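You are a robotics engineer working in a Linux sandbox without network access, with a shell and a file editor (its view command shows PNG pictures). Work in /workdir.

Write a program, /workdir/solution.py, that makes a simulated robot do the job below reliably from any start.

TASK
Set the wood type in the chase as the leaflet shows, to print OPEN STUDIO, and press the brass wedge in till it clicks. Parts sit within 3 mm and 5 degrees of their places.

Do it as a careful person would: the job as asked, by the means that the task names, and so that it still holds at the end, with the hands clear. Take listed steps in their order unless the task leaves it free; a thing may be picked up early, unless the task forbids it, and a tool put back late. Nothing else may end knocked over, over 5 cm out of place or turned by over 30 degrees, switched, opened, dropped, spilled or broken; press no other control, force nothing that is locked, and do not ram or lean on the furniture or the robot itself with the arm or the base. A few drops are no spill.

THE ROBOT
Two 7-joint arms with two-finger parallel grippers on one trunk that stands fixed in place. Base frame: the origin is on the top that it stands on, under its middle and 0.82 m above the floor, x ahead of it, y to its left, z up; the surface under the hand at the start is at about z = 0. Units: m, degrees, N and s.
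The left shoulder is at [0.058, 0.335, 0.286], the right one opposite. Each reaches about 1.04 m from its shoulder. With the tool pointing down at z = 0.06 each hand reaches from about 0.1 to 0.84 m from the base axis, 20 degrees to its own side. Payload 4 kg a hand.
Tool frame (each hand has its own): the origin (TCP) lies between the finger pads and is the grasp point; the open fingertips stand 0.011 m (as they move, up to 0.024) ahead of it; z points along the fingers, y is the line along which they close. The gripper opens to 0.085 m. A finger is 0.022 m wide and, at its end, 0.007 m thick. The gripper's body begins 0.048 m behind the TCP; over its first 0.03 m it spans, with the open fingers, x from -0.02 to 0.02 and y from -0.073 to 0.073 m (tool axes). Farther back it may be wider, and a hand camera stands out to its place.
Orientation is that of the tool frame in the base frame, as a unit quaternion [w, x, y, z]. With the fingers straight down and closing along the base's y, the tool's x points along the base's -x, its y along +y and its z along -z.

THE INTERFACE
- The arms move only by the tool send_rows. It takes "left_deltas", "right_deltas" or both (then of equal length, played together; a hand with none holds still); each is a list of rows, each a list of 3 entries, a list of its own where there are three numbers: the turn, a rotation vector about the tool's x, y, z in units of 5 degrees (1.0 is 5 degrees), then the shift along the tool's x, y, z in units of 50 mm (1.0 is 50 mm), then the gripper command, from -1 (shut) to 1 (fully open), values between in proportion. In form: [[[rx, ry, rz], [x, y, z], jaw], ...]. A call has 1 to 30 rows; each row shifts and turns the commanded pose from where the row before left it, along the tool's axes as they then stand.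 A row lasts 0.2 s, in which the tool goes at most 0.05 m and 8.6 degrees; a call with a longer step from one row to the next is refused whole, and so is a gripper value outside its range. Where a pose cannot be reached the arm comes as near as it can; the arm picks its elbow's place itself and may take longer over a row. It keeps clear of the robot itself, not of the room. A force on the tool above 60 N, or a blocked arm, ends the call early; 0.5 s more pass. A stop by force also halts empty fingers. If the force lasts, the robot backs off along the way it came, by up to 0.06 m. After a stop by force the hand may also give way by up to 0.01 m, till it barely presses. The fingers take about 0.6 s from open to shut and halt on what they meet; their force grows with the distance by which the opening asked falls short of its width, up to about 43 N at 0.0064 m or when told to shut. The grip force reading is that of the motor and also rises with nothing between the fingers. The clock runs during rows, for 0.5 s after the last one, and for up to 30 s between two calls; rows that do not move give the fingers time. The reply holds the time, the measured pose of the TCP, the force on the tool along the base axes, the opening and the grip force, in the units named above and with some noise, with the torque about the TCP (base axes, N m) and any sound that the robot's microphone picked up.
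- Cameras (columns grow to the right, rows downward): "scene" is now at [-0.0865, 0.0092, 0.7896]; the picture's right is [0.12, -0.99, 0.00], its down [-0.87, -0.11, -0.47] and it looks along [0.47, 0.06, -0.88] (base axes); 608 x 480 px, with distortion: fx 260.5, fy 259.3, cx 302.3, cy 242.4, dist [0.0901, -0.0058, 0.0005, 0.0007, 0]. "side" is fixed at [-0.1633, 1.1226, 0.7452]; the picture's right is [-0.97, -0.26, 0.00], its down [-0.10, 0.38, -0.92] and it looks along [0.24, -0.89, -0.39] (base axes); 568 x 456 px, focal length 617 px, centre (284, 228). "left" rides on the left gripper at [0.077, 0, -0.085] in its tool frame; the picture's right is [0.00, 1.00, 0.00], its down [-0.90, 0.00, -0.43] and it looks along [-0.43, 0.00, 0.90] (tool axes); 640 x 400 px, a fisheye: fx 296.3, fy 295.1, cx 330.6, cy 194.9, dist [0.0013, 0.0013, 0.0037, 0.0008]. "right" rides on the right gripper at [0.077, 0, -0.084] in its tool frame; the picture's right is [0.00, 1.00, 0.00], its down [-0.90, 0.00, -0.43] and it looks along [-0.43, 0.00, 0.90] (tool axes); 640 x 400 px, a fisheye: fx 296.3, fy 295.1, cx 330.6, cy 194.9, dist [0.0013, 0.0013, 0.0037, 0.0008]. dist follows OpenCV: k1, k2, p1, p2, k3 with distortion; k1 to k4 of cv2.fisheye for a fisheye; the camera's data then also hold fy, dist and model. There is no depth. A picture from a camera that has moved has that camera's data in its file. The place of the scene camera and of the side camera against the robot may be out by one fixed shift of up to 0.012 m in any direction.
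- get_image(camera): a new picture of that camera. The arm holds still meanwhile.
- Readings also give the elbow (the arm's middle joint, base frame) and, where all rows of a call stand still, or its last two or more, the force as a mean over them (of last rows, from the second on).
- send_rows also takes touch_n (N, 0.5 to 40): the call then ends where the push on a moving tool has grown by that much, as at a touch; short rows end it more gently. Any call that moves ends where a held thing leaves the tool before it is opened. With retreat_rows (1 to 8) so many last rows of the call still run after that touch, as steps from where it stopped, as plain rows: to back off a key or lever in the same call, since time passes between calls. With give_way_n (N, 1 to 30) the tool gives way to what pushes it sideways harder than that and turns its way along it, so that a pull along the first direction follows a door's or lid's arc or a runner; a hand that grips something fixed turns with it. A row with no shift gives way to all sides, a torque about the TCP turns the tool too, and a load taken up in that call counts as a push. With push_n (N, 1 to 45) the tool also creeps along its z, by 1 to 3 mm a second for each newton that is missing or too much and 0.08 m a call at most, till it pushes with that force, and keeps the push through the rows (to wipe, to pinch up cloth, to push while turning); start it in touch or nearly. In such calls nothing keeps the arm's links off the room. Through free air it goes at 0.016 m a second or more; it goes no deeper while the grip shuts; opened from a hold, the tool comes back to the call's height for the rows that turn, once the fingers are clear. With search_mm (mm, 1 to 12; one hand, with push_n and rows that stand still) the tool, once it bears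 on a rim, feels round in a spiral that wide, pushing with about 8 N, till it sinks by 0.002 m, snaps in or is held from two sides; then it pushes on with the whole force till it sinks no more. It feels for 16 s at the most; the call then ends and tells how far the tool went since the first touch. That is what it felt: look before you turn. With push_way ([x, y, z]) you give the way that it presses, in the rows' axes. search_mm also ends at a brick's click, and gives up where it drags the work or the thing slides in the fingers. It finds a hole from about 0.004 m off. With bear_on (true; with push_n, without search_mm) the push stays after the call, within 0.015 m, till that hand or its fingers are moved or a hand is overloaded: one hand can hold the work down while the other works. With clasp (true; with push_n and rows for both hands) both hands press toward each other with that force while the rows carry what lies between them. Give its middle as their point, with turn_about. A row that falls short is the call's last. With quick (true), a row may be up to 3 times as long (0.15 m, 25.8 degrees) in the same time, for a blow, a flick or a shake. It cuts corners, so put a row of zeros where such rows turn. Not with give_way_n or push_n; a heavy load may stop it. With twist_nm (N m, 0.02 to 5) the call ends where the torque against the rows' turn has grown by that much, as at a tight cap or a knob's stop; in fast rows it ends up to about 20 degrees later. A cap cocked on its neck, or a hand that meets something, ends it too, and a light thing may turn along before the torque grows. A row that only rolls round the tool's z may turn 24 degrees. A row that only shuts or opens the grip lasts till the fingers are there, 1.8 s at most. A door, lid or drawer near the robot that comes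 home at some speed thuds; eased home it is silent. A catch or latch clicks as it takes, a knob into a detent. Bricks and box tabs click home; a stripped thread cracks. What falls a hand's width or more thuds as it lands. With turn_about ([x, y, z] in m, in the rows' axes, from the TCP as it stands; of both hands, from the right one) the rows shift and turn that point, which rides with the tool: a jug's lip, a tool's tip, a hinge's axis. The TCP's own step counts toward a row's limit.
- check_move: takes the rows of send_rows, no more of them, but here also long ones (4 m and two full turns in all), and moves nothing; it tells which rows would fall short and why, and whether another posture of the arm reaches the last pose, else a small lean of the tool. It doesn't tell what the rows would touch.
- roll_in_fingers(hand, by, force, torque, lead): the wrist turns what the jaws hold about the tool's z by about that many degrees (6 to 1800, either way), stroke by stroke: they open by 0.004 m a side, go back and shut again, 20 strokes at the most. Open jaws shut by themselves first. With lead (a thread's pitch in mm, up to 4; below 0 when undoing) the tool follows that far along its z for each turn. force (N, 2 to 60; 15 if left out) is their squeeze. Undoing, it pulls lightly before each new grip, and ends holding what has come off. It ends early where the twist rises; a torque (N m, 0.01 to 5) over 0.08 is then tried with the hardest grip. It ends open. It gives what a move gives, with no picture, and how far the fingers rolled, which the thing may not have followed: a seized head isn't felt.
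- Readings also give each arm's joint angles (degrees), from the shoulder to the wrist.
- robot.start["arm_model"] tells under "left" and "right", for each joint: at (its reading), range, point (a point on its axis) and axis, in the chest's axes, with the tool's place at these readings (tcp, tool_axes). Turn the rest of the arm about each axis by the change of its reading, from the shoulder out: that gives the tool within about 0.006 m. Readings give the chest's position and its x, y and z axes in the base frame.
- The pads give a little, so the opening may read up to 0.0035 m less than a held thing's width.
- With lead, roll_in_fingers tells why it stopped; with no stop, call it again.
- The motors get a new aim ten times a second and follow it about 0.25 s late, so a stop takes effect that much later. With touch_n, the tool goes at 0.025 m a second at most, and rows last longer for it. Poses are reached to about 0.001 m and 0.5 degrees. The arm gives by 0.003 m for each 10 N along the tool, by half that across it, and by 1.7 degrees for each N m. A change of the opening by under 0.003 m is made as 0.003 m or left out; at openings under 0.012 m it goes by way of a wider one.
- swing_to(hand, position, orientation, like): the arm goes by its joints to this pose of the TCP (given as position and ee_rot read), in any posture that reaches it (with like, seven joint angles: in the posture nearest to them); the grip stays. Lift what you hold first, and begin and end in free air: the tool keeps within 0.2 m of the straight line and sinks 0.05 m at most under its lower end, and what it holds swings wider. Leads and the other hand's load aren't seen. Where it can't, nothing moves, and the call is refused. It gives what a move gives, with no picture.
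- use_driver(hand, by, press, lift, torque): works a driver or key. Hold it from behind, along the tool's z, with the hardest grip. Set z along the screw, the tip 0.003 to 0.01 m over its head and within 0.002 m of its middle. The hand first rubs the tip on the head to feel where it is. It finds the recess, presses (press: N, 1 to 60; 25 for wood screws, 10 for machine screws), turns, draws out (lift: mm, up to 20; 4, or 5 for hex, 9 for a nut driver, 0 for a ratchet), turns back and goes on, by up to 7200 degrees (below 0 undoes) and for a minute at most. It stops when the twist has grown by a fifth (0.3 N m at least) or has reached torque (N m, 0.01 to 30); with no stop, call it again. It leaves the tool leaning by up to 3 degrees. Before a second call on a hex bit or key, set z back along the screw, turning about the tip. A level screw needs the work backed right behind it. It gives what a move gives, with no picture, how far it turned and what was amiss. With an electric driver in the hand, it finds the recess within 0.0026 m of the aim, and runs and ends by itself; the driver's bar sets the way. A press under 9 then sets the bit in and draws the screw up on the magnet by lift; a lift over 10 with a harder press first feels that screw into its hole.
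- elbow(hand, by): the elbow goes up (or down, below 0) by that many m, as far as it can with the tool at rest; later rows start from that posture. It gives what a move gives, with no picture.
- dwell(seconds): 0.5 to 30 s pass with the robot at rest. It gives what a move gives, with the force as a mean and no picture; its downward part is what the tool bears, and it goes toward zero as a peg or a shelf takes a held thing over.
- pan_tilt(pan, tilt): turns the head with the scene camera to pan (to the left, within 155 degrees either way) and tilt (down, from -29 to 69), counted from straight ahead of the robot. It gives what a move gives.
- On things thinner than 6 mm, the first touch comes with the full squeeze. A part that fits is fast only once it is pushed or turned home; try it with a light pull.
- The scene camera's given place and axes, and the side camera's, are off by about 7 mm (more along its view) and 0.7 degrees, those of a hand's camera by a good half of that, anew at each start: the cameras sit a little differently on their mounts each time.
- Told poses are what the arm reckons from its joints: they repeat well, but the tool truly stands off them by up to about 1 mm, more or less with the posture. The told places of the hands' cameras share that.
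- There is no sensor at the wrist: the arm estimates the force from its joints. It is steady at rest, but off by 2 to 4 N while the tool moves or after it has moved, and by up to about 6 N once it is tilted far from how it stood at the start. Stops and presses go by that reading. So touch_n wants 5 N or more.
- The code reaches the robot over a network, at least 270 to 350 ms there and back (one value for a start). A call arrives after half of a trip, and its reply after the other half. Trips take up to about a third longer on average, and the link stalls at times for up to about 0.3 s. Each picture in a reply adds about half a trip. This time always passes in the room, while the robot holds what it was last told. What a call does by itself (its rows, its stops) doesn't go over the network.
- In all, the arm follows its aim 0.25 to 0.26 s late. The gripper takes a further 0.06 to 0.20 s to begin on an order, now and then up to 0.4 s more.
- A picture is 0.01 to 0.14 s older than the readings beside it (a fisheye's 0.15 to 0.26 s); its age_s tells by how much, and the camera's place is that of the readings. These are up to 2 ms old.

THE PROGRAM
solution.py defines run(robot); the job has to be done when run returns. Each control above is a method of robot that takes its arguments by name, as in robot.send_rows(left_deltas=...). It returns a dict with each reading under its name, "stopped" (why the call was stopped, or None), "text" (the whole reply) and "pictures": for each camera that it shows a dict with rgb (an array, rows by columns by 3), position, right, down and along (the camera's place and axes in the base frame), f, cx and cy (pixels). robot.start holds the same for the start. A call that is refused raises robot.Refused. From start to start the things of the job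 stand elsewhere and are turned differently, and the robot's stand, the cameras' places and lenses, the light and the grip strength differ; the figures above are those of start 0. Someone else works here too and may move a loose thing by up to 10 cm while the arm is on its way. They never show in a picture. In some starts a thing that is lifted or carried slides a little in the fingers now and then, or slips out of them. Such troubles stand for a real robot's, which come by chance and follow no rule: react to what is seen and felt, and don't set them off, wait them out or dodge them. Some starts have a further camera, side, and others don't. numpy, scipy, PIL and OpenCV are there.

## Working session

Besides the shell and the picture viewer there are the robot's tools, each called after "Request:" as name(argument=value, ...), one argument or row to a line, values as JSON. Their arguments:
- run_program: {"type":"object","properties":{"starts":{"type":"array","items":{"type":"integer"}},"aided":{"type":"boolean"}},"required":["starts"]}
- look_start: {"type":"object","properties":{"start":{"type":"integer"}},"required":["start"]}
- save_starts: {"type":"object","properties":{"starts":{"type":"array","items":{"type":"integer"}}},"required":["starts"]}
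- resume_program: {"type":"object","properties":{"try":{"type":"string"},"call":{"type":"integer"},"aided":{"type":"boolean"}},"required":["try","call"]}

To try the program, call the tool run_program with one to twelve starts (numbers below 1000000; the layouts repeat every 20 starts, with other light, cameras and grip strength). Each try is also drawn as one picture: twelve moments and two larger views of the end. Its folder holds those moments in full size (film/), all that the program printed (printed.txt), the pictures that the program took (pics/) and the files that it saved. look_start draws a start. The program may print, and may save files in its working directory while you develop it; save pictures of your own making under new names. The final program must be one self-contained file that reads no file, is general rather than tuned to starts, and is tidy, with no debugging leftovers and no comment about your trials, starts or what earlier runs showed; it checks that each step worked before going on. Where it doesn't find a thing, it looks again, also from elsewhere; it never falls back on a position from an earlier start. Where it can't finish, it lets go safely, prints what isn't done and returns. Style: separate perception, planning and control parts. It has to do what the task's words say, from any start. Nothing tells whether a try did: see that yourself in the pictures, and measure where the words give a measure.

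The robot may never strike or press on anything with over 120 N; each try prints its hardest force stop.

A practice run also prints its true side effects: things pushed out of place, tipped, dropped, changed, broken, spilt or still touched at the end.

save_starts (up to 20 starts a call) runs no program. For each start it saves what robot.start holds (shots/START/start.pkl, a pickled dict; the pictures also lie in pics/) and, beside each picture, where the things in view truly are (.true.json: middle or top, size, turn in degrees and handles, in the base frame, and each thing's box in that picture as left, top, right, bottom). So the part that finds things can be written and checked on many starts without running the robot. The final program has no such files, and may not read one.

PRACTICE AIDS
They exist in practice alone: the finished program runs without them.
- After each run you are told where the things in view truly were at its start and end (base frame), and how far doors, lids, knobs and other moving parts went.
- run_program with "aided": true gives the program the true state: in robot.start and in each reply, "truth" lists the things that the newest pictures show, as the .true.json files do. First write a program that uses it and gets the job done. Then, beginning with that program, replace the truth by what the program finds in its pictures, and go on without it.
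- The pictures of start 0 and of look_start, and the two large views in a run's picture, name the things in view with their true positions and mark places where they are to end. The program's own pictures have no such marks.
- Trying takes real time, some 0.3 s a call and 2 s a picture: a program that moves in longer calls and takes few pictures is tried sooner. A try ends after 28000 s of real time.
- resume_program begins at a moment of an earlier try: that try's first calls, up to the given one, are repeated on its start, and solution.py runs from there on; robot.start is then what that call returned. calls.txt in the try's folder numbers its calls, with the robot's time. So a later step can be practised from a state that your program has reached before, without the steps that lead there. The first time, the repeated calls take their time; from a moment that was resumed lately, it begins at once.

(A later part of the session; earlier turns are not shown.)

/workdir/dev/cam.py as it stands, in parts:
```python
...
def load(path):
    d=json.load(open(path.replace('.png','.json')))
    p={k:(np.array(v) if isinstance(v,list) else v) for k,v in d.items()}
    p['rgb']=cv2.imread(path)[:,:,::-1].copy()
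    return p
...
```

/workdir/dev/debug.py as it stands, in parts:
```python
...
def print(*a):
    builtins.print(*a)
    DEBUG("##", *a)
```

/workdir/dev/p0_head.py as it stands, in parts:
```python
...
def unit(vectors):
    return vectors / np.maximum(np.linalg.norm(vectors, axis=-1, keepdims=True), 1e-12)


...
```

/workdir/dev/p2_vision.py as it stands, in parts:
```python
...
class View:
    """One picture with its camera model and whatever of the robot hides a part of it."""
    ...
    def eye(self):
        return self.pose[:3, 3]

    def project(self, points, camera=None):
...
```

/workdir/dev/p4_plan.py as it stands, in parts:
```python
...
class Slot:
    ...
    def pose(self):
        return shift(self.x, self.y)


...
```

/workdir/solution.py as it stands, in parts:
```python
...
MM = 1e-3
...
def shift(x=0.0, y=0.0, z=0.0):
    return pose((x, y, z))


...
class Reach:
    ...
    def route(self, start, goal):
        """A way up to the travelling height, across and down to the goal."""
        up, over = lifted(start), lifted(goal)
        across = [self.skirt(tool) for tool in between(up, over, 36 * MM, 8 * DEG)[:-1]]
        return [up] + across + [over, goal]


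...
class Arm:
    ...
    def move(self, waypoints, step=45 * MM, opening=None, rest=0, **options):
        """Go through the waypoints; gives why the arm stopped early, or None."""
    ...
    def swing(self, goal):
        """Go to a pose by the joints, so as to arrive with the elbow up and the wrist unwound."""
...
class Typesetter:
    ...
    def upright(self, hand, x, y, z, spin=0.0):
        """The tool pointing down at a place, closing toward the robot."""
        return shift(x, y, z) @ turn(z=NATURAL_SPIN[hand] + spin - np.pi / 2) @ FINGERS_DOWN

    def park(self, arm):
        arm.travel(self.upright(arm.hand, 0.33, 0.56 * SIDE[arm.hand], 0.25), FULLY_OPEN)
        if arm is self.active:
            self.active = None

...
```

View /workdir/pics/m1.png

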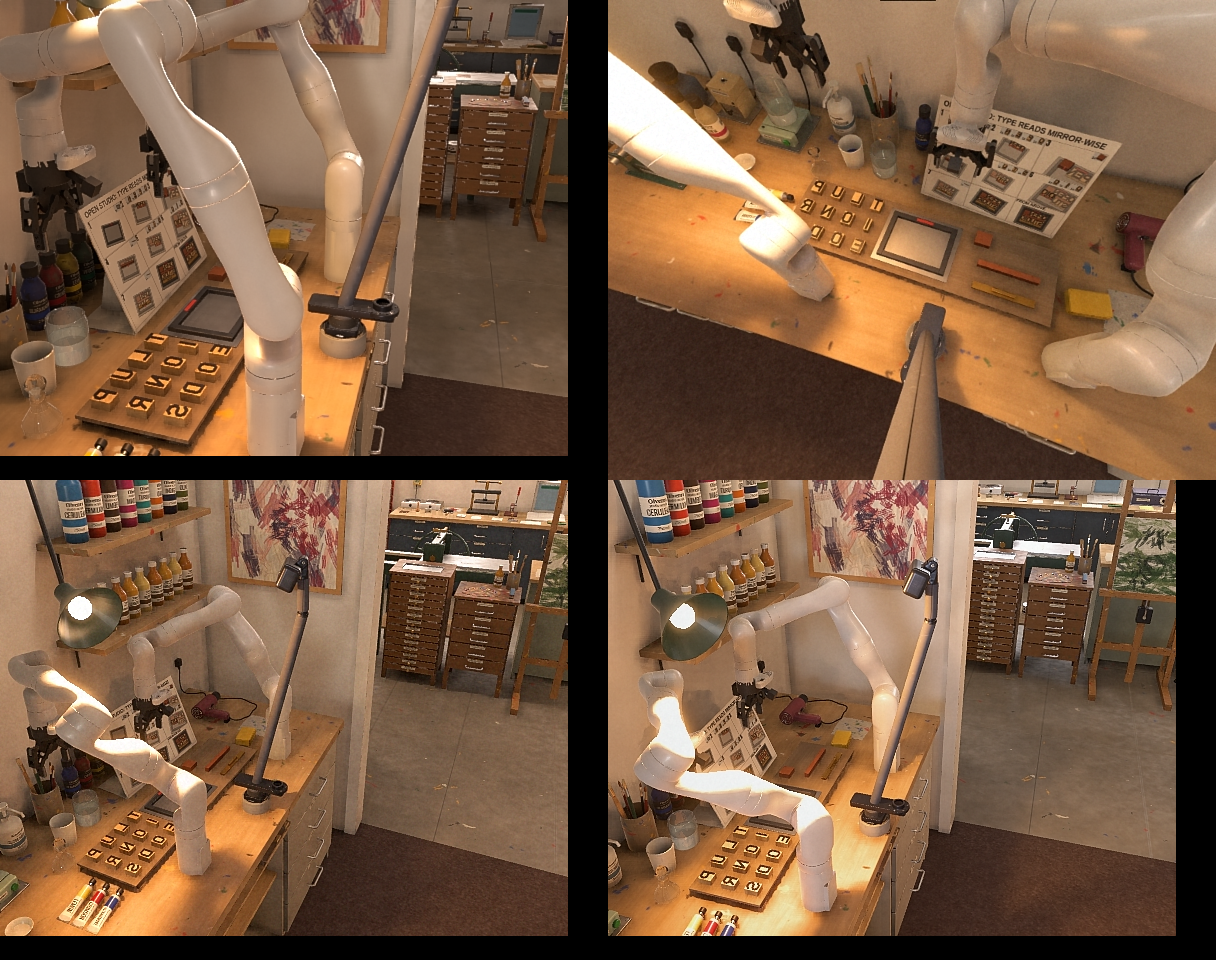

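```bash
cd /workdir/dev; grep -l 'leant' ../runs/*/debug.txt; cat > t9.py <<'E'
from t_common import *
A=[];b=[];info=[]
for i in range(20):
    tr={}
    for f in glob.glob(f'/workdir/shots/{i}/**/*.true.json',recursive=True):
        j=json.load(open(f)); 
        for t in (j if isinstance(j,list) else j.get('things',j.get('truth',[]))): tr[t['name']]=t
    if i==0: print(list(tr)); print(tr['type chase'])
    p=load(f'/workdir/shots/{i}/pics/000_side.png')
    print(i,np.round(p['position'],2),round(p['f']),{k:tr[k].get('middle') for k in ('filbert brush','muller','frame parts board') if k in tr})
E
python3 t9.py; cd ..;  python3 -c "
from PIL import Image
o=Image.new('RGB',(5*284,4*228))
for i in range(20): o.paste(Image.open(f'shots/{i}/pics/000_side.png').resize((284,228)),((i%5)*284,(i//5)*228))
o.save('pics/m1.png')"
```

```text
../runs/009_start0/debug.txt
../runs/009_start13/debug.txt
../runs/009_start9/debug.txt
['type chase', 'letter o block', 'letter p block', 'letter e block', 'letter n block', 'letter s block', 'letter t block', 'letter u block', 'letter d block', 'letter i block', 'end spacer', 'spacing strip', 'locking wedge', 'type setting leaflet', 'filbert brush']
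{'name': 'type chase', 'centre': [0.29, -0.013, 0.034], 'size': [0.226, 0.178, 0.015], 'yaw': -92.0, 'tilt': 0, 'foot_top_z': [0.026, 0.041], 'box': [45, -88, 242, 89]}
0 [-0.16  1.12  0.75] 617 {'filbert brush': None}
1 [0.1  1.02 0.8 ] 420 {}
2 [0.23 1.21 0.88] 502 {'muller': None}
3 [-0.44  1.86  1.15] 626 {'filbert brush': None}
4 [-0.42  1.96  1.09] 626 {'filbert brush': None}
5 [-0.19  1.18  1.09] 487 {}
6 [-0.15  1.18  0.53] 626 {'filbert brush': None}
7 [-0.28  1.38  1.39] 520 {}
8 [-0.57  1.93  1.5 ] 626 {'filbert brush': None}
9 [-0.69  1.42  1.27] 567 {'filbert brush': None}
10 [-0.72  1.54  0.68] 599 {}
11 [-1.36  0.68  1.14] 350 {'filbert brush': None}
12 [-0.51  1.05  1.16] 480 {'filbert brush': None}
13 [-0.45  1.38  1.28] 584 {'filbert brush': None}
14 [0.04 0.88 0.47] 602 {'filbert brush': None}
15 [-0.68  1.35  1.21] 613 {'filbert brush': None}
16 [-0.02  0.92  0.63] 620 {}
17 [-0.64  1.93  1.01] 626 {'filbert brush': None}
18 [-0.7   1.29  1.33] 598 {'filbert brush': None}
19 [0.05 1.22 0.54] 626 {'filbert brush': None}
```

View /workdir/pics/m1.png

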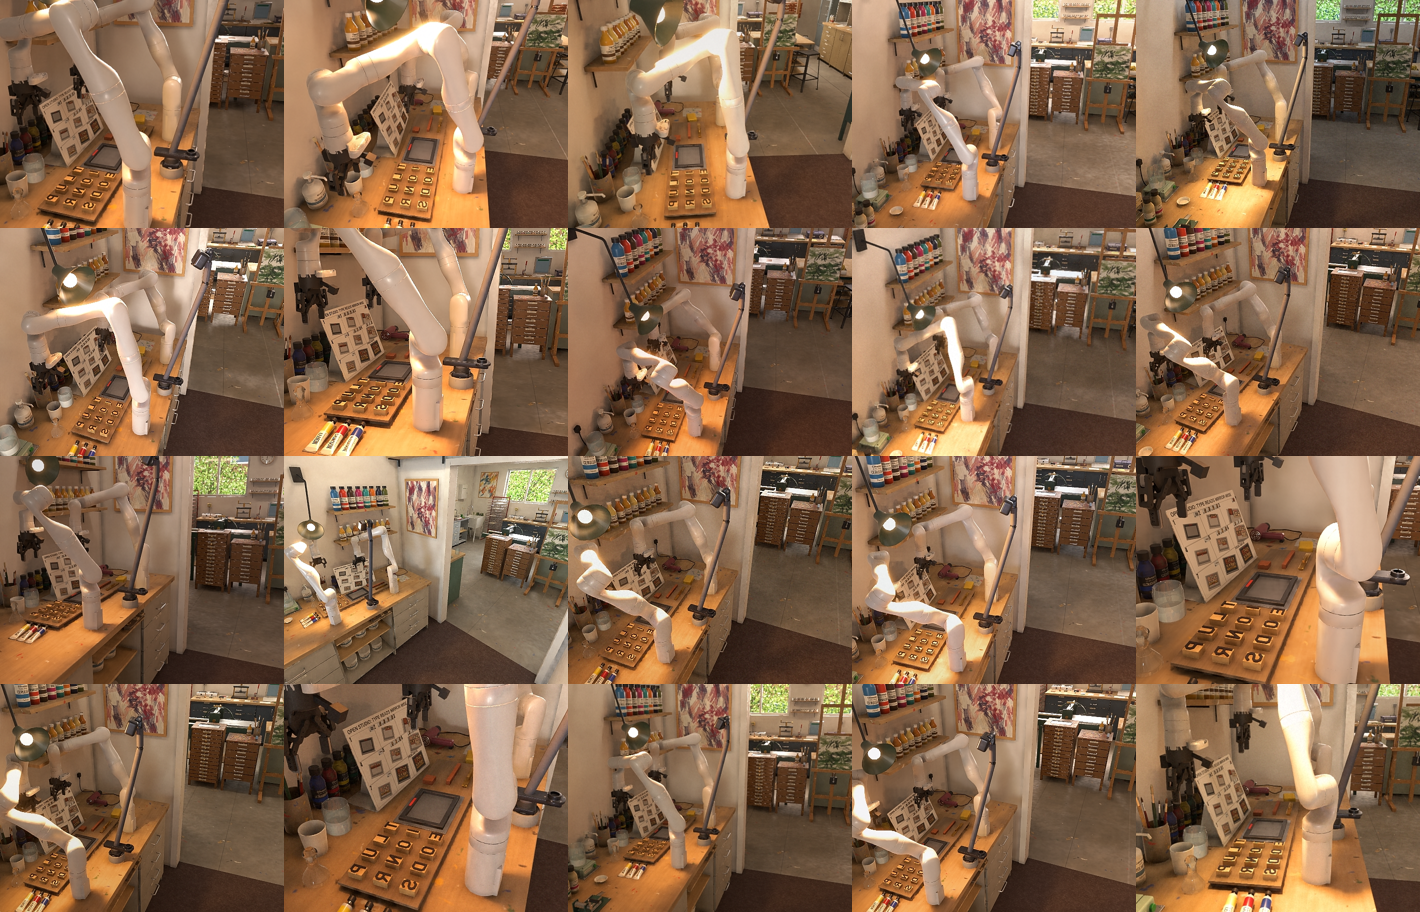

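```bash
cd /workdir/dev; cat > t9.py <<'E'
from t_common import *
rays=[];V={}
for i in range(20):
    tr={}
    for f in glob.glob(f'/workdir/shots/{i}/**/*.true.json',recursive=True):
        j=json.load(open(f)); 
        for t in (j if isinstance(j,list) else j.get('things',j.get('truth',[]))): tr[t['name']]=t
    off=None
    if 'filbert brush' in tr: off=np.array(tr['filbert brush']['centre'])-[.648,.253,.144]
    p=load(f'/workdir/shots/{i}/pics/000_side.png'); v=View(p)
    m=(v.rgb.min(2)>235).astype('uint8'); n,l,st,c=cv2.connectedComponentsWithStats(m)
    best=None
    for k in range(1,n):
        x,y,w,h,a=st[k]
        if 40<a<900 and .75<w/h<1.33 and a>.68*w*h and c[k][0]<220:
            ring=v.rgb[max(y-5,0):y+h+5,max(x-5,0):x+w+5]; 
            best=c[k]
    print(i,None if off is None else off,best,np.array(tr['type chase']['centre']))
    if off is not None and best is not None:
        d=unit(v.pose[:3,:3]@[(best[0]-p['cx'])/p['f'],(best[1]-p['cy'])/p['f'],1]); rays.append((v.eye-off,d)); V[i]=(v,off)
A=sum(np.eye(3)-np.outer(d,d) for o,d in rays); b=sum((np.eye(3)-np.outer(d,d))@o for o,d in rays)
X=np.linalg.solve(A,b); print('bulb in start-0 frame',X*1e3,[round(np.linalg.norm(np.cross(X-o,d))*1e3) for o,d in rays])
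ims=[]
for i in (9,11,3,13):
    v,off=V[i]; q=v.project(X+off); im=v.rgb.astype('uint8')[:,:,::-1].copy()
    sc=np.linalg.norm(X+off-v.eye)/v.lens['f']
    M=np.array([[1,0,0],[0,1,0]],float)*sc*1000; M[:,2]=[175,175]-M[0,0]*q
    w=cv2.warpAffine(im,M,(350,350),flags=cv2.INTER_CUBIC)
    for dz in (-.05,-.1):
        for dx in (-.1,0,.1):
            r=v.project(X+off+[dx,0,dz]); cv2.circle(w,tuple(np.round(M[:,:2]@r+M[:,2]).astype(int)),2,(0,0,255),-1)
    ims.append(w)
cv2.imwrite('/workdir/pics/m1.png',np.hstack(ims))
E
python3 t9.py
```

```text
0 [0. 0. 0.] None [ 0.29 -0.01  0.03]
1 None None [0.29 0.15 0.03]
2 None None [0.28 0.08 0.03]
3 [ 0.   -0.05  0.  ] [145.85 117.98] [ 0.3  -0.07  0.03]
4 [0. 0. 0.] [151.73 100.58] [0.27 0.   0.03]
5 None [140.63 105.19] [0.28 0.09 0.03]
6 [0. 0. 0.] None [ 0.29 -0.    0.03]
7 None None [0.27 0.05 0.03]
8 [-0.05  0.15  0.  ] None [0.26 0.13 0.03]
9 [-0.05  0.1   0.  ] [ 79.78 127.74] [0.25 0.1  0.03]
10 None None [0.3  0.06 0.03]
11 [-0.05  0.    0.  ] [ 53.52 142.03] [0.27 0.   0.03]
12 [0.  0.1 0. ] None [0.3  0.09 0.03]
13 [0.   0.05 0.  ] None [0.31 0.03 0.03]
14 [0.   0.05 0.  ] None [0.3  0.04 0.03]
15 [-0.05  0.    0.  ] [ 52.78 110.08] [0.27 0.   0.03]
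16 None None [0.3  0.1  0.03]
17 [0. 0. 0.] [130.06  96.72] [ 0.31 -0.01  0.03]
18 [0. 0. 0.] [ 44.11 138.92] [0.29 0.01 0.03]
19 [-0.05  0.05  0.  ] None [0.27 0.04 0.03]
bulb in start-0 frame [346.68 266.54 801.4 ] [16, 5, 9, 11, 2, 12, 11]Traceback (most recent call last):
  File "/workdir/dev/t9.py", line 25, in <module>
    v,off=V[i]; q=v.project(X+off); im=v.rgb.astype('uint8')[:,:,::-1].copy()
          ~^^^
KeyError: 13
```

View /workdir/pics/m1.png

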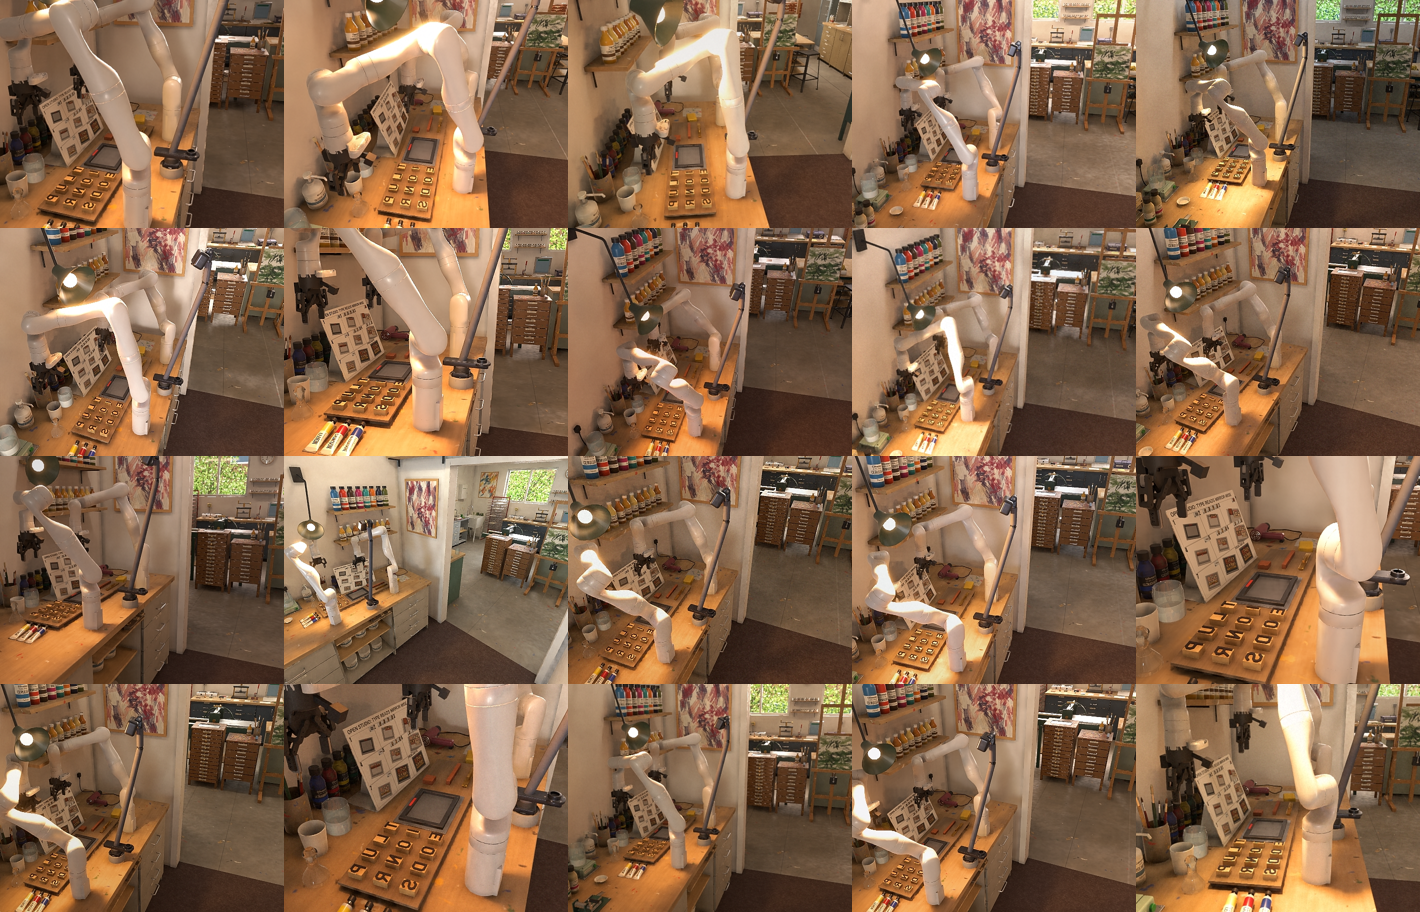

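```bash
cd /workdir/dev; cat >> t9.py <<'E'
E
sed -i 's/for i in (9,11,3,13)/for i in (9,11,3,18)/; s/^    print(i,None/    0 and print(i,None/' t9.py
python3 - <<'E'
s=open('/workdir/dev/t9.py').read()
s=s.replace("    ims.append(w)","""    n=unit(np.array([-0.45,0.42,-0.79])); a=unit(np.cross(n,[0,0,1])); b=np.cross(n,a)
    rim=np.array([X+off+n*0.02+0.095*(a*np.cos(t)+b*np.sin(t)) for t in np.linspace(0,6.28,40)])
    for r in v.project(rim): cv2.circle(w,tuple(np.round(M[:,:2]@r+M[:,2]).astype(int)),1,(255,255,0),-1)
    print(((rim-off)[np.argmin(rim[:,2])])*1e3)
    ims.append(w)""")
open('/workdir/dev/t9.py','w').write(s)
E
python3 t9.py
```

```text
bulb in start-0 frame [346.68 266.54 801.4 ] [16, 5, 9, 11, 2, 12, 11]
[389.87 221.1  727.28]
[389.87 221.1  727.28]
[389.87 221.1  727.28]
[389.87 221.1  727.28]
```

View /workdir/pics/m1.png

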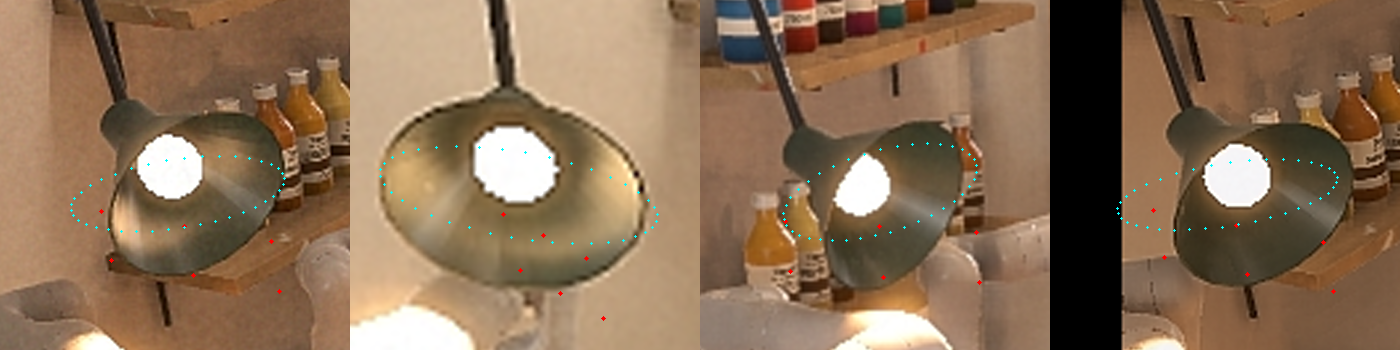

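```bash
cd /workdir/dev; cat >> t9.py <<'E'
from scipy.optimize import least_squares
P={9:[(240,112),(275,125),(285,165),(255,225),(200,265),(150,275),(115,255),(112,215),(135,160),(185,120)],
11:[(30,165),(60,115),(150,95),(240,125),(295,205),(265,260),(175,290),(70,250)],
3:[(235,122),(263,160),(245,225),(195,278),(155,287),(128,255),(135,200),(175,140)],
18:[(240,123),(290,145),(300,195),(260,255),(180,288),(130,265),(125,215),(165,150)]}
def rimof(p):
    n=unit(np.array([p[3],p[4],-1])); a=unit(np.cross(n,[0,0,1])); b=np.cross(n,a); t=np.linspace(0,6.283,720)[:,None]
    return X+p[:3]+p[5]*(a*np.cos(t)+b*np.sin(t))
def res(p):
    out=[]
    for i,pts in P.items():
        v,off=V[i]; q=v.project(X+off); sc=np.linalg.norm(X+off-v.eye)/v.lens['f']*1000
        r=(v.project(rimof(p)+off)-q)*sc+175
        out+=[np.linalg.norm(r-k,axis=1).min() for k in pts]
    return out
s=least_squares(res,[-.03,0,-.03,-1,0,.095],x_scale=[.01,.01,.01,.1,.1,.01]); r=rimof(s.x)
print(np.round(s.x,3),np.abs(s.fun).mean(),'lowest',r[np.argmin(r[:,2])]*1e3,'min',r.min(0)*1e3,'max',r.max(0)*1e3)
E
python3 t9.py | tail -1
```

```text
[-0.04  0.02 -0.01 -2.19  0.78  0.09] 7.270677092344129 lowest [337.36 274.12 706.24] min [257.57 199.56 706.24] max [349.17 373.3  873.94]
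```

```bash
cd /workdir/dev; cat > e5.py <<'E'

def run(robot):
    job=Typesetter(robot); L,R=job.arms['left'],job.arms['right']
    def log(t): print(t,'elbow',L.reading['left_elbow'],L.reading['left_joint angles'],L.force,[k for k in L.reading if 'leant' in k])
    R.move([shift(0.3,R.aim[1,3],0.28)@pose(rotation=R.aim[:3,:3])]); job.park(R)
    keep=pose(rotation=L.aim[:3,:3]); x,y,z=L.aim[:3,3]
    L.move([shift(x,y,min(z,max(z-0.06,0.25)))@keep,shift(0.3,y,0.2)@keep],step=20*MM); log('down')
    L.move([shift(0.3,0.6,0.2)@keep,shift(0.15,0.7,0.22)@keep],step=30*MM); log('out')
    print(L.swing(job.upright('left',0.15,0.7,0.22))); log('swing')
    robot.pan_tilt(pan=38,tilt=5); robot.get_image(camera='scene')
    for y in (0.5,0.42,0.36,0.3,0.24):
        L.move(L.reach.route(L.aim,job.upright('left',0.35,y,0.085)),step=15*MM,rest=1); log(y)
        L.reading=robot.elbow(hand='left',by=0.05); log('up')
        robot.get_image(camera='scene')
        if 'side' in robot.start['pictures']: robot.get_image(camera='side')
    L.reading=robot.elbow(hand='left',by=-0.06); log('lower'); print(L.reading['text'][:600])
    for x,y,z in ((0.35,0.45,0.105),(0.3,0.05,0.105),(0.22,0.15,0.06),(0.35,0.3,0.06),(0.33,0.56,0.22),(0.35,0.3,0.06)):
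        L.move(L.reach.route(L.aim,job.upright('left',x,y,max(z,.085))),rest=1); log((x,y))
E
cat p[0-9]_*.py debug.py e5.py > ../solution.py
```

```text
(no output)
```

Request:
run_program(
  starts=[9,19],
)

```text
start 9: the program ran to its end; ended at 72 s after 34 calls; force stops 0; side effects: none; picture: runs/010_start9/film.png
truly, at the start (base frame, m): type chase middle [0.252, 0.097, 0.034], turned -92.0 degrees; letter o block middle [0.259, 0.317, 0.038], turned -92.0 degrees; letter p block middle [0.336, 0.444, 0.038], turned -92.0 degrees; letter e block middle [0.185, 0.254, 0.038], turned -92.0 degrees; letter n block middle [0.261, 0.382, 0.038], turned -92.0 degrees; letter s block middle [0.192, 0.449, 0.038], turned -92.0 degrees; letter t block middle [0.329, 0.249, 0.038], turned -92.0 degrees; letter u block middle [0.333, 0.379, 0.038], turned -92.0 degrees; letter d block middle [0.189, 0.384, 0.038], turned -92.0 degrees; letter i block middle [0.257, 0.252, 0.038], turned -92.0 degrees; letter o block middle [0.187, 0.319, 0.038], turned -92.0 degrees; end spacer middle [0.316, -0.08, 0.036], turned -92.0 degrees; spacing strip middle [0.238, -0.163, 0.036], turned -92.0 degrees; locking wedge middle [0.173, -0.161, 0.037], turned -92.0 degrees; type setting leaflet middle [0.489, -0.073, 0.143], turned -95.0 degrees; filbert brush middle [0.598, 0.353, 0.144], turned 126.0 degrees
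truly, at the end (base frame, m): type chase middle [0.252, 0.097, 0.034], turned -92.0 degrees; letter o block middle [0.259, 0.317, 0.038], turned -92.0 degrees; letter p block middle [0.336, 0.444, 0.038], turned -92.0 degrees; letter e block middle [0.185, 0.254, 0.038], turned -92.0 degrees; letter n block middle [0.261, 0.382, 0.038], turned -92.0 degrees; letter s block middle [0.192, 0.449, 0.038], turned -92.0 degrees; letter t block middle [0.329, 0.249, 0.038], turned -92.0 degrees; letter u block middle [0.333, 0.379, 0.038], turned -92.0 degrees; letter d block middle [0.189, 0.384, 0.038], turned -92.0 degrees; letter i block middle [0.257, 0.252, 0.038], turned -92.0 degrees; letter o block middle [0.187, 0.319, 0.038], turned -92.0 degrees; end spacer middle [0.316, -0.08, 0.036], turned -92.0 degrees; spacing strip middle [0.238, -0.163, 0.036], turned -92.0 degrees; locking wedge middle [0.173, -0.161, 0.037], turned -92.0 degrees; letter l block middle [0.331, 0.314, 0.038], turned -92.0 degrees; rinsing jar middle [0.493, 0.285, 0.05], turned -90.0 degrees
truly, parts that move: medium bottle pump slides from 0 (shut) to 14 (open) mm: -0 at the start, -0 to -0 on the way, -0 at the end; hair dryer power switch turns from 0 (shut) to 50 (open) degrees: -0 at the start, -0 to -0 on the way, -0 at the end
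51] [-38.6, 26.0, -10.6, 124.7, 9.5, 29.9, 110.9] [-0.6  0.4  2.9] []
up elbow [0.199, 0.448, 0.665] [-38.6, 25.9, -10.6, 124.7, 9.5, 29.9, 110.9] [-0.7  0.5  2.9] []
0.42 elbow [0.206, 0.4079, 0.6731] [-26.3, 23.4, -11.3, 130.4, 10.2, 26.8, 96.8] [-1.   0.3  3. ] []
up elbow [0.206, 0.4079, 0.6731] [-26.3, 23.4, -11.3, 130.4, 10.2, 26.9, 96.8] [-0.9  0.3  3. ] []
0.36 elbow [0.2121, 0.3779, 0.675] [-15.5, 22.4, -12.0, 132.5, 10.9, 25.9, 84.6] [-0.6  0.3  1.7] []
up elbow [0.2108, 0.3781, 0.676] [-15.5, 22.3, -12.0, 132.5, 10.9, 25.9, 84.6] [-0.6  0.2  1.6] []
0.3 elbow [0.219, 0.347, 0.6751] [-4.3, 22.5, -12.7, 132.5, 11.6, 26.0, 72.1] [0.4 1.  1.4] []
up elbow [0.218, 0.3469, 0.675] [-4.3, 22.4, -12.7, 132.5, 11.6, 26.0, 72.1] [0.5 1.  1.3] []
0.24 elbow [0.2171, 0.3181, 0.6759] [6.3, 22.1, -13.4, 130.2, 12.1, 27.5, 60.3] [-1.   0.1 -0.3] ['the left upper arm leant on something, up to 56 N']
up elbow [0.2161, 0.318, 0.6769] [6.2, 22.0, -13.5, 130.3, 12.1, 27.4, 60.4] [-1.4  0.  -0.3] ['the left upper arm leant on something, up to 64 N']
lower elbow [0.2849, 0.4618, 0.616] [-28.5, 39.1, -65.2, 129.2, 54.8, 45.6, 15.1] [ 0.7 -0.8  0.8] ['the left upper arm leant on something, up to 16 N']
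clock: 54.7
left_position: [0.3546, 0.2417, 0.0913]
left_ee_rot: [-0.009, 0.708, -0.706, 0.009]
left_wrist_force: [0.7, -0.8, 0.8]
left_moment: [0.07, 0.17, 0.05]
left_grip_width: 0.0851
left_finger_force: 0.0
left_joint angles: [-28.5, 39.1, -65.2, 129.2, 54.8, 45.6, 15.1]
left_elbow: [0.2849, 0.4618, 0.616]
right_position: [0.3304, -0.5598, 0.2495]
right_ee_rot: [-0.001, 0.706, 0.708, 0.002]
right_wrist_force: [2.4, 0.7, -0.1]
right_moment: [-0.01, 0.39, 0.21]
right_grip_width: 0.0851
right_finger_force: 0.1
right_joint angles: [-1.3, 12.3, 47.8, 107.7, -10.3, 64.4, 143.1]
right_elbow: [0.15
(0.35, 0.45) elbow [0.1419, 0.6041, 0.5948] [-71.3, 43.6, -73.3, 126.1, 54.7, 54.1, 54.1] [ 0.3 -0.1 -1.2] []
(0.3, 0.05) elbow [0.33, 0.2959, 0.6069] [9.0, 41.0, -60.5, 116.2, 47.0, 51.7, -5.8] [0.5 0.7 0.6] []
(0.22, 0.15) elbow [0.312, 0.3371, 0.6231] [0.6, 37.5, -68.9, 129.9, 50.6, 47.5, -14.1] [-0.1  0.5 -0.3] ['the left forearm leant on something, up to 113 N']
(0.35, 0.3) elbow [0.2692, 0.53, 0.5919] [-41.8, 44.1, -71.1, 131.1, 59.3, 50.2, 20.3] [0.  0.1 0.3] []
(0.33, 0.56) elbow [0.0278, 0.641, 0.5681] [-93.6, 48.8, -95.8, 108.6, 49.1, 82.0, 75.8] [-0.5 -0.8 -0.4] []
(0.35, 0.3) elbow [0.2667, 0.5279, 0.595] [-41.9, 43.6, -70.7, 131.2, 58.9, 49.5, 20.7] [-1.1  0.8  0.8] []

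start 19: the program ran to its end; ended at 81 s after 34 calls; force stops 0; side effects: none; picture: runs/010_start19/film.png
truly, at the start (base frame, m): type chase middle [0.268, 0.043, 0.034], turned -90.0 degrees; letter o block middle [0.268, 0.263, 0.038], turned -90.0 degrees; letter p block middle [0.339, 0.393, 0.038], turned -90.0 degrees; letter e block middle [0.196, 0.198, 0.038], turned -90.0 degrees; letter n block middle [0.267, 0.328, 0.038], turned -90.0 degrees; letter s block middle [0.195, 0.393, 0.038], turned -90.0 degrees; letter t block middle [0.34, 0.198, 0.038], turned -90.0 degrees; letter u block middle [0.339, 0.328, 0.038], turned -90.0 degrees; letter d block middle [0.195, 0.328, 0.038], turned -90.0 degrees; letter i block middle [0.268, 0.198, 0.038], turned -90.0 degrees; letter o block middle [0.196, 0.263, 0.038], turned -90.0 degrees; end spacer middle [0.338, -0.132, 0.036], turned -90.0 degrees; spacing strip middle [0.263, -0.217, 0.036], turned -90.0 degrees; locking wedge middle [0.198, -0.217, 0.037], turned -90.0 degrees; filbert brush middle [0.598, 0.303, 0.144], turned 126.0 degrees; medium bottle pump middle [0.61, 0.435, 0.163], slid to -0.0 (shut 0.0, open 0.014)
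truly, at the end (base frame, m): type chase middle [0.268, 0.043, 0.034], turned -90.0 degrees; letter o block middle [0.268, 0.263, 0.038], turned -90.0 degrees; letter p block middle [0.339, 0.393, 0.038], turned -90.0 degrees; letter e block middle [0.196, 0.198, 0.038], turned -90.0 degrees; letter n block middle [0.267, 0.328, 0.038], turned -90.0 degrees; letter s block middle [0.195, 0.393, 0.038], turned -90.0 degrees; letter t block middle [0.34, 0.198, 0.038], turned -90.0 degrees; letter u block middle [0.339, 0.328, 0.038], turned -90.0 degrees; letter d block middle [0.195, 0.328, 0.038], turned -90.0 degrees; letter i block middle [0.268, 0.198, 0.038], turned -90.0 degrees; letter o block middle [0.196, 0.263, 0.038], turned -90.0 degrees; end spacer middle [0.338, -0.132, 0.036], turned -90.0 degrees; spacing strip middle [0.263, -0.217, 0.036], turned -90.0 degrees; locking wedge middle [0.198, -0.217, 0.037], turned -90.0 degrees; letter l block middle [0.34, 0.263, 0.038], turned -90.0 degrees; letter r block middle [0.267, 0.393, 0.038], turned -90.0 degrees
truly, parts that move: medium bottle pump slides from 0 (shut) to 14 (open) mm: -0 at the start, -0 to -0 on the way, -0 at the end; hair dryer power switch turns from 0 (shut) to 50 (open) degrees: -0 at the start, -0 to -0 on the way, -0 at the end
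691] [-81.4, 15.6, -6.3, 105.5, 2.1, 59.0, 164.2] [-1.4  0.5  0.5] []
0.5 elbow [0.1961, 0.4499, 0.6661] [-39.7, 25.6, -11.7, 124.8, 9.5, 30.1, 110.8] [-0.9  0.1  2.3] []
up elbow [0.195, 0.45, 0.666] [-39.7, 25.6, -11.7, 124.8, 9.5, 30.1, 110.8] [-0.9  0.1  2.3] []
0.42 elbow [0.2021, 0.4101, 0.674] [-27.4, 23.0, -12.4, 130.5, 10.3, 27.0, 96.7] [-0.5  0.   1.5] []
up elbow [0.2021, 0.4101, 0.674] [-27.5, 23.0, -12.4, 130.4, 10.3, 27.1, 96.8] [-0.5  0.3  1.5] []
0.36 elbow [0.2099, 0.3822, 0.676] [-17.1, 22.3, -13.4, 132.2, 10.8, 26.5, 85.3] [-1.3  0.5  0.6] []
up elbow [0.2099, 0.3822, 0.676] [-17.1, 22.3, -13.4, 132.2, 10.8, 26.5, 85.3] [-1.3  0.5  0.6] []
0.3 elbow [0.2171, 0.3511, 0.6759] [-5.5, 22.4, -13.9, 132.2, 11.6, 26.6, 72.2] [ 0.2 -0.3  1.5] []
up elbow [0.2171, 0.3511, 0.6759] [-5.5, 22.3, -13.9, 132.2, 11.6, 26.6, 72.2] [ 0.2 -0.4  1.6] []
0.24 elbow [0.226, 0.32, 0.6729] [5.5, 23.4, -14.5, 130.1, 12.2, 27.6, 60.3] [-0.2  0.1  0.6] []
up elbow [0.225, 0.3201, 0.6731] [5.5, 23.4, -14.5, 130.2, 12.2, 27.6, 60.3] [-0.1  0.1  0.6] []
lower elbow [0.288, 0.4539, 0.617] [-26.6, 38.8, -62.1, 129.1, 52.8, 44.0, 17.4] [-0.7  0.3  1.4] []
clock: 63.5
left_position: [0.3497, 0.2403, 0.0852]
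left_ee_rot: [0.001, 0.707, -0.707, 0.001]
left_wrist_force: [-0.7, 0.3, 1.4]
left_moment: [-0.05, -0.2, 0.03]
left_grip_width: 0.0851
left_finger_force: 0.0
left_joint angles: [-26.6, 38.8, -62.1, 129.1, 52.8, 44.0, 17.4]
left_elbow: [0.288, 0.4539, 0.617]
right_position: [0.3294, -0.5601, 0.25]
right_ee_rot: [0.001, 0.707, 0.707, 0.0]
right_wrist_force: [1.0, -0.2, 2.2]
right_moment: [0.01, 0.13, 0.17]
right_grip_width: 0.0851
right_finger_force: 0.1
right_joint angles: [-8.4, 10.9, 38.5, 107.7, -7.5, 63.9, 139.7]
right_elbow: [0.1421, -0.3
(0.35, 0.45) elbow [0.1419, 0.594, 0.603] [-70.8, 41.9, -71.1, 125.7, 52.6, 52.3, 56.8] [-0.9 -1.   0.2] []
(0.3, 0.05) elbow [0.326, 0.293, 0.61] [9.6, 40.3, -59.2, 116.4, 46.0, 50.5, -5.0] [0.5 0.6 0.3] []
(0.22, 0.15) elbow [0.3008, 0.3131, 0.6309] [6.1, 35.7, -61.2, 125.4, 46.3, 45.5, -8.1] [-0.2  0.3  1.1] ['the left forearm leant on something, up to 80 N']
(0.35, 0.3) elbow [0.2599, 0.4999, 0.615] [-38.4, 39.3, -64.2, 130.4, 54.1, 44.8, 25.9] [-1.1  0.3  2. ] ['the left forearm leant on something, up to 24 N']
(0.33, 0.56) elbow [0.0263, 0.605, 0.603] [-94.6, 42.1, -89.1, 108.5, 43.5, 75.6, 82.4] [ 0.5 -0.9  0.1] []
(0.35, 0.3) elbow [0.255, 0.4998, 0.6181] [-39.1, 38.6, -63.7, 131.3, 54.0, 43.5, 26.2] [-0.2  0.6  1.9] []
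```

```bash
cd /workdir; ls runs/010_start9/pics | grep png | tr '\n' ' '; head -8 runs/010_start9/printed.txt | cut -c1-200; python3 -c "
from PIL import Image
import glob
s=sorted(glob.glob('runs/010_start9/pics/*scene.png')); d=sorted(glob.glob('runs/010_start9/pics/*side.png')); t=sorted(glob.glob('runs/010_start19/pics/*scene.png'))
fs=[s[1],s[-1],d[-1],t[-1]]
o=Image.new('RGB',(1216,960))
for i,x in enumerate(fs[:4]): o.paste(Image.open(x),((i%2)*608,(i//2)*480))
o.save('pics/m1.png'); print(fs)"
```

```text
000_left.png 000_right.png 000_scene.png 000_side.png 010_scene.png 014_scene.png 015_side.png 018_scene.png 019_side.png 022_scene.png 023_side.png 026_scene.png 027_side.png 030_scene.png 031_side.png down elbow [0.059, 0.6169, 0.5938] [87.9, -43.8, 72.1, 128.1, 43.4, 73.8, 143.2] [0.  0.1 2.5] []
out elbow [-0.103, 0.707, 0.3769] [65.4, -78.3, 55.1, 109.1, 65.1, 117.5, 175.1] [ 2.2  0.2 -0.2] []
True
swing elbow [0.073, 0.4419, 0.6911] [-80.9, 15.7, -5.4, 105.3, 1.7, 59.3, 164.9] [ 0.9  0.9 -0.7] []
0.5 elbow [0.1999, 0.4491, 0.6651] [-38.6, 26.0, -10.6, 124.7, 9.5, 29.9, 110.9] [-0.6  0.4  2.9] []
up elbow [0.199, 0.448, 0.665] [-38.6, 25.9, -10.6, 124.7, 9.5, 29.9, 110.9] [-0.7  0.5  2.9] []
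0.42 elbow [0.206, 0.4079, 0.6731] [-26.3, 23.4, -11.3, 130.4, 10.2, 26.8, 96.8] [-1.   0.3  3. ] []
up elbow [0.206, 0.4079, 0.6731] [-26.3, 23.4, -11.3, 130.4, 10.2, 26.9, 96.8] [-0.9  0.3  3. ] []
['runs/010_start9/pics/010_scene.png', 'runs/010_start9/pics/030_scene.png', 'runs/010_start9/pics/031_side.png', 'runs/010_start19/pics/030_scene.png']
```

View /workdir/pics/m1.png

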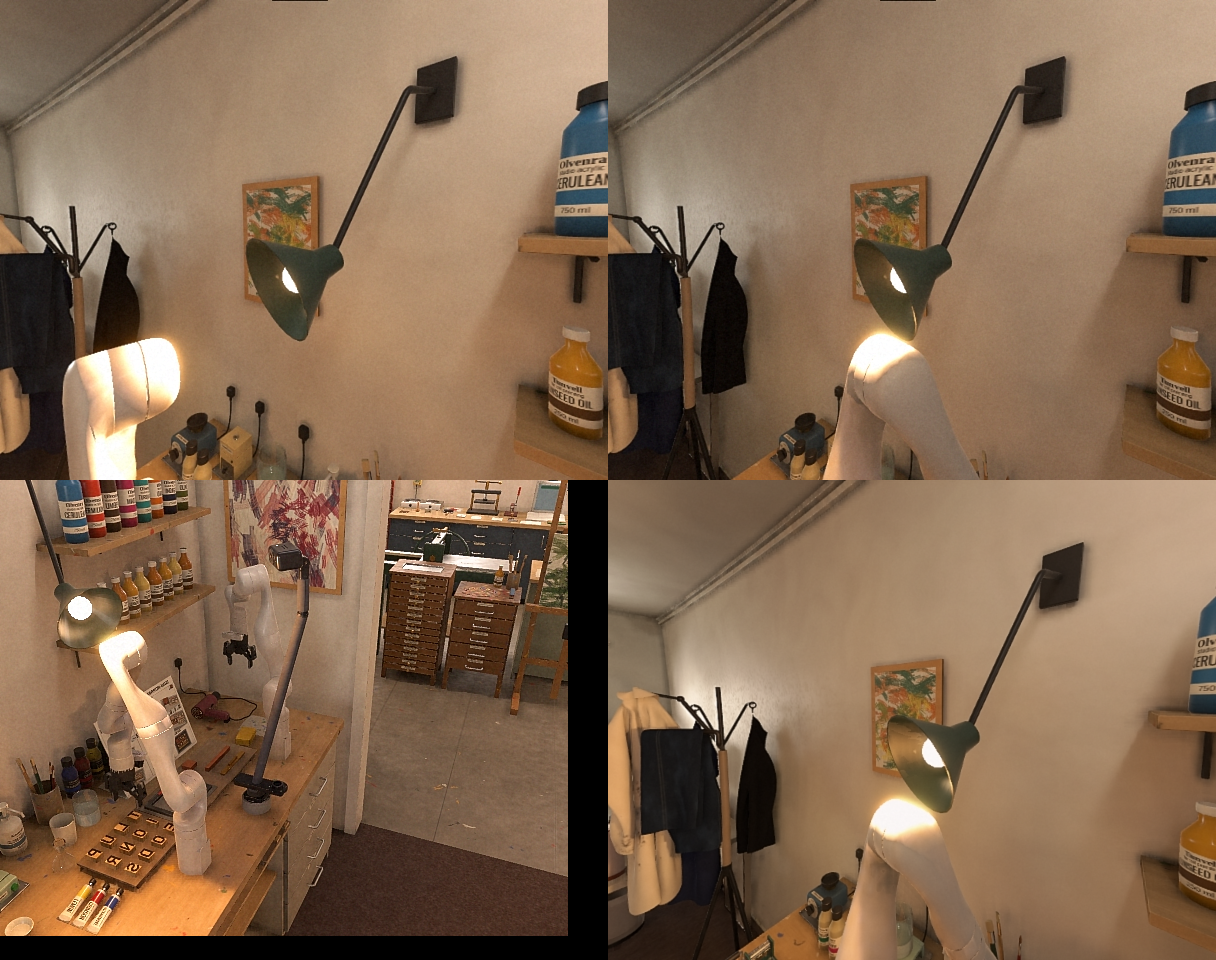

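```bash
cd /workdir/dev; cat > t10.py <<'E'
from t_common import *
from scipy.optimize import least_squares
# silhouette of the dark green shade in scene pictures + rim picks from side views
obs=[]
for f,off,box in (('/workdir/runs/010_start9/pics/010_scene.png',(-.05,.1,0),(240,232,350,345)),('/workdir/runs/010_start19/pics/010_scene.png',(-.05,.05,0),None)):
    if not os.path.exists(f): f=sorted(glob.glob(os.path.dirname(f)+'/*scene.png'))[1]
    v=View(load(f)); obs.append((v,np.array(off)))
ims=[cv2.resize(v.rgb.astype('uint8')[200:360,220:400,::-1],None,fx=4,fy=4,interpolation=cv2.INTER_CUBIC) for v,_ in obs]
cv2.imwrite('/workdir/pics/m1.png',np.hstack(ims))
E
python3 t10.py; head -4 ../runs/010_start19/printed.txt | cut -c1-200
```

```text
down elbow [0.081, 0.247, 0.6978] [85.2, 10.7, 108.5, 130.7, -12.8, 53.3, -148.6] [0.3 1.4 1.2] []
out elbow [-0.0391, 0.4872, 0.664] [53.3, -26.8, 113.6, 107.2, 27.1, 64.1, -129.9] [ 0.8 -0.8  0.2] []
True
swing elbow [0.0722, 0.442, 0.691] [-81.4, 15.6, -6.3, 105.5, 2.1, 59.0, 164.2] [-1.4  0.5  0.5] []
```

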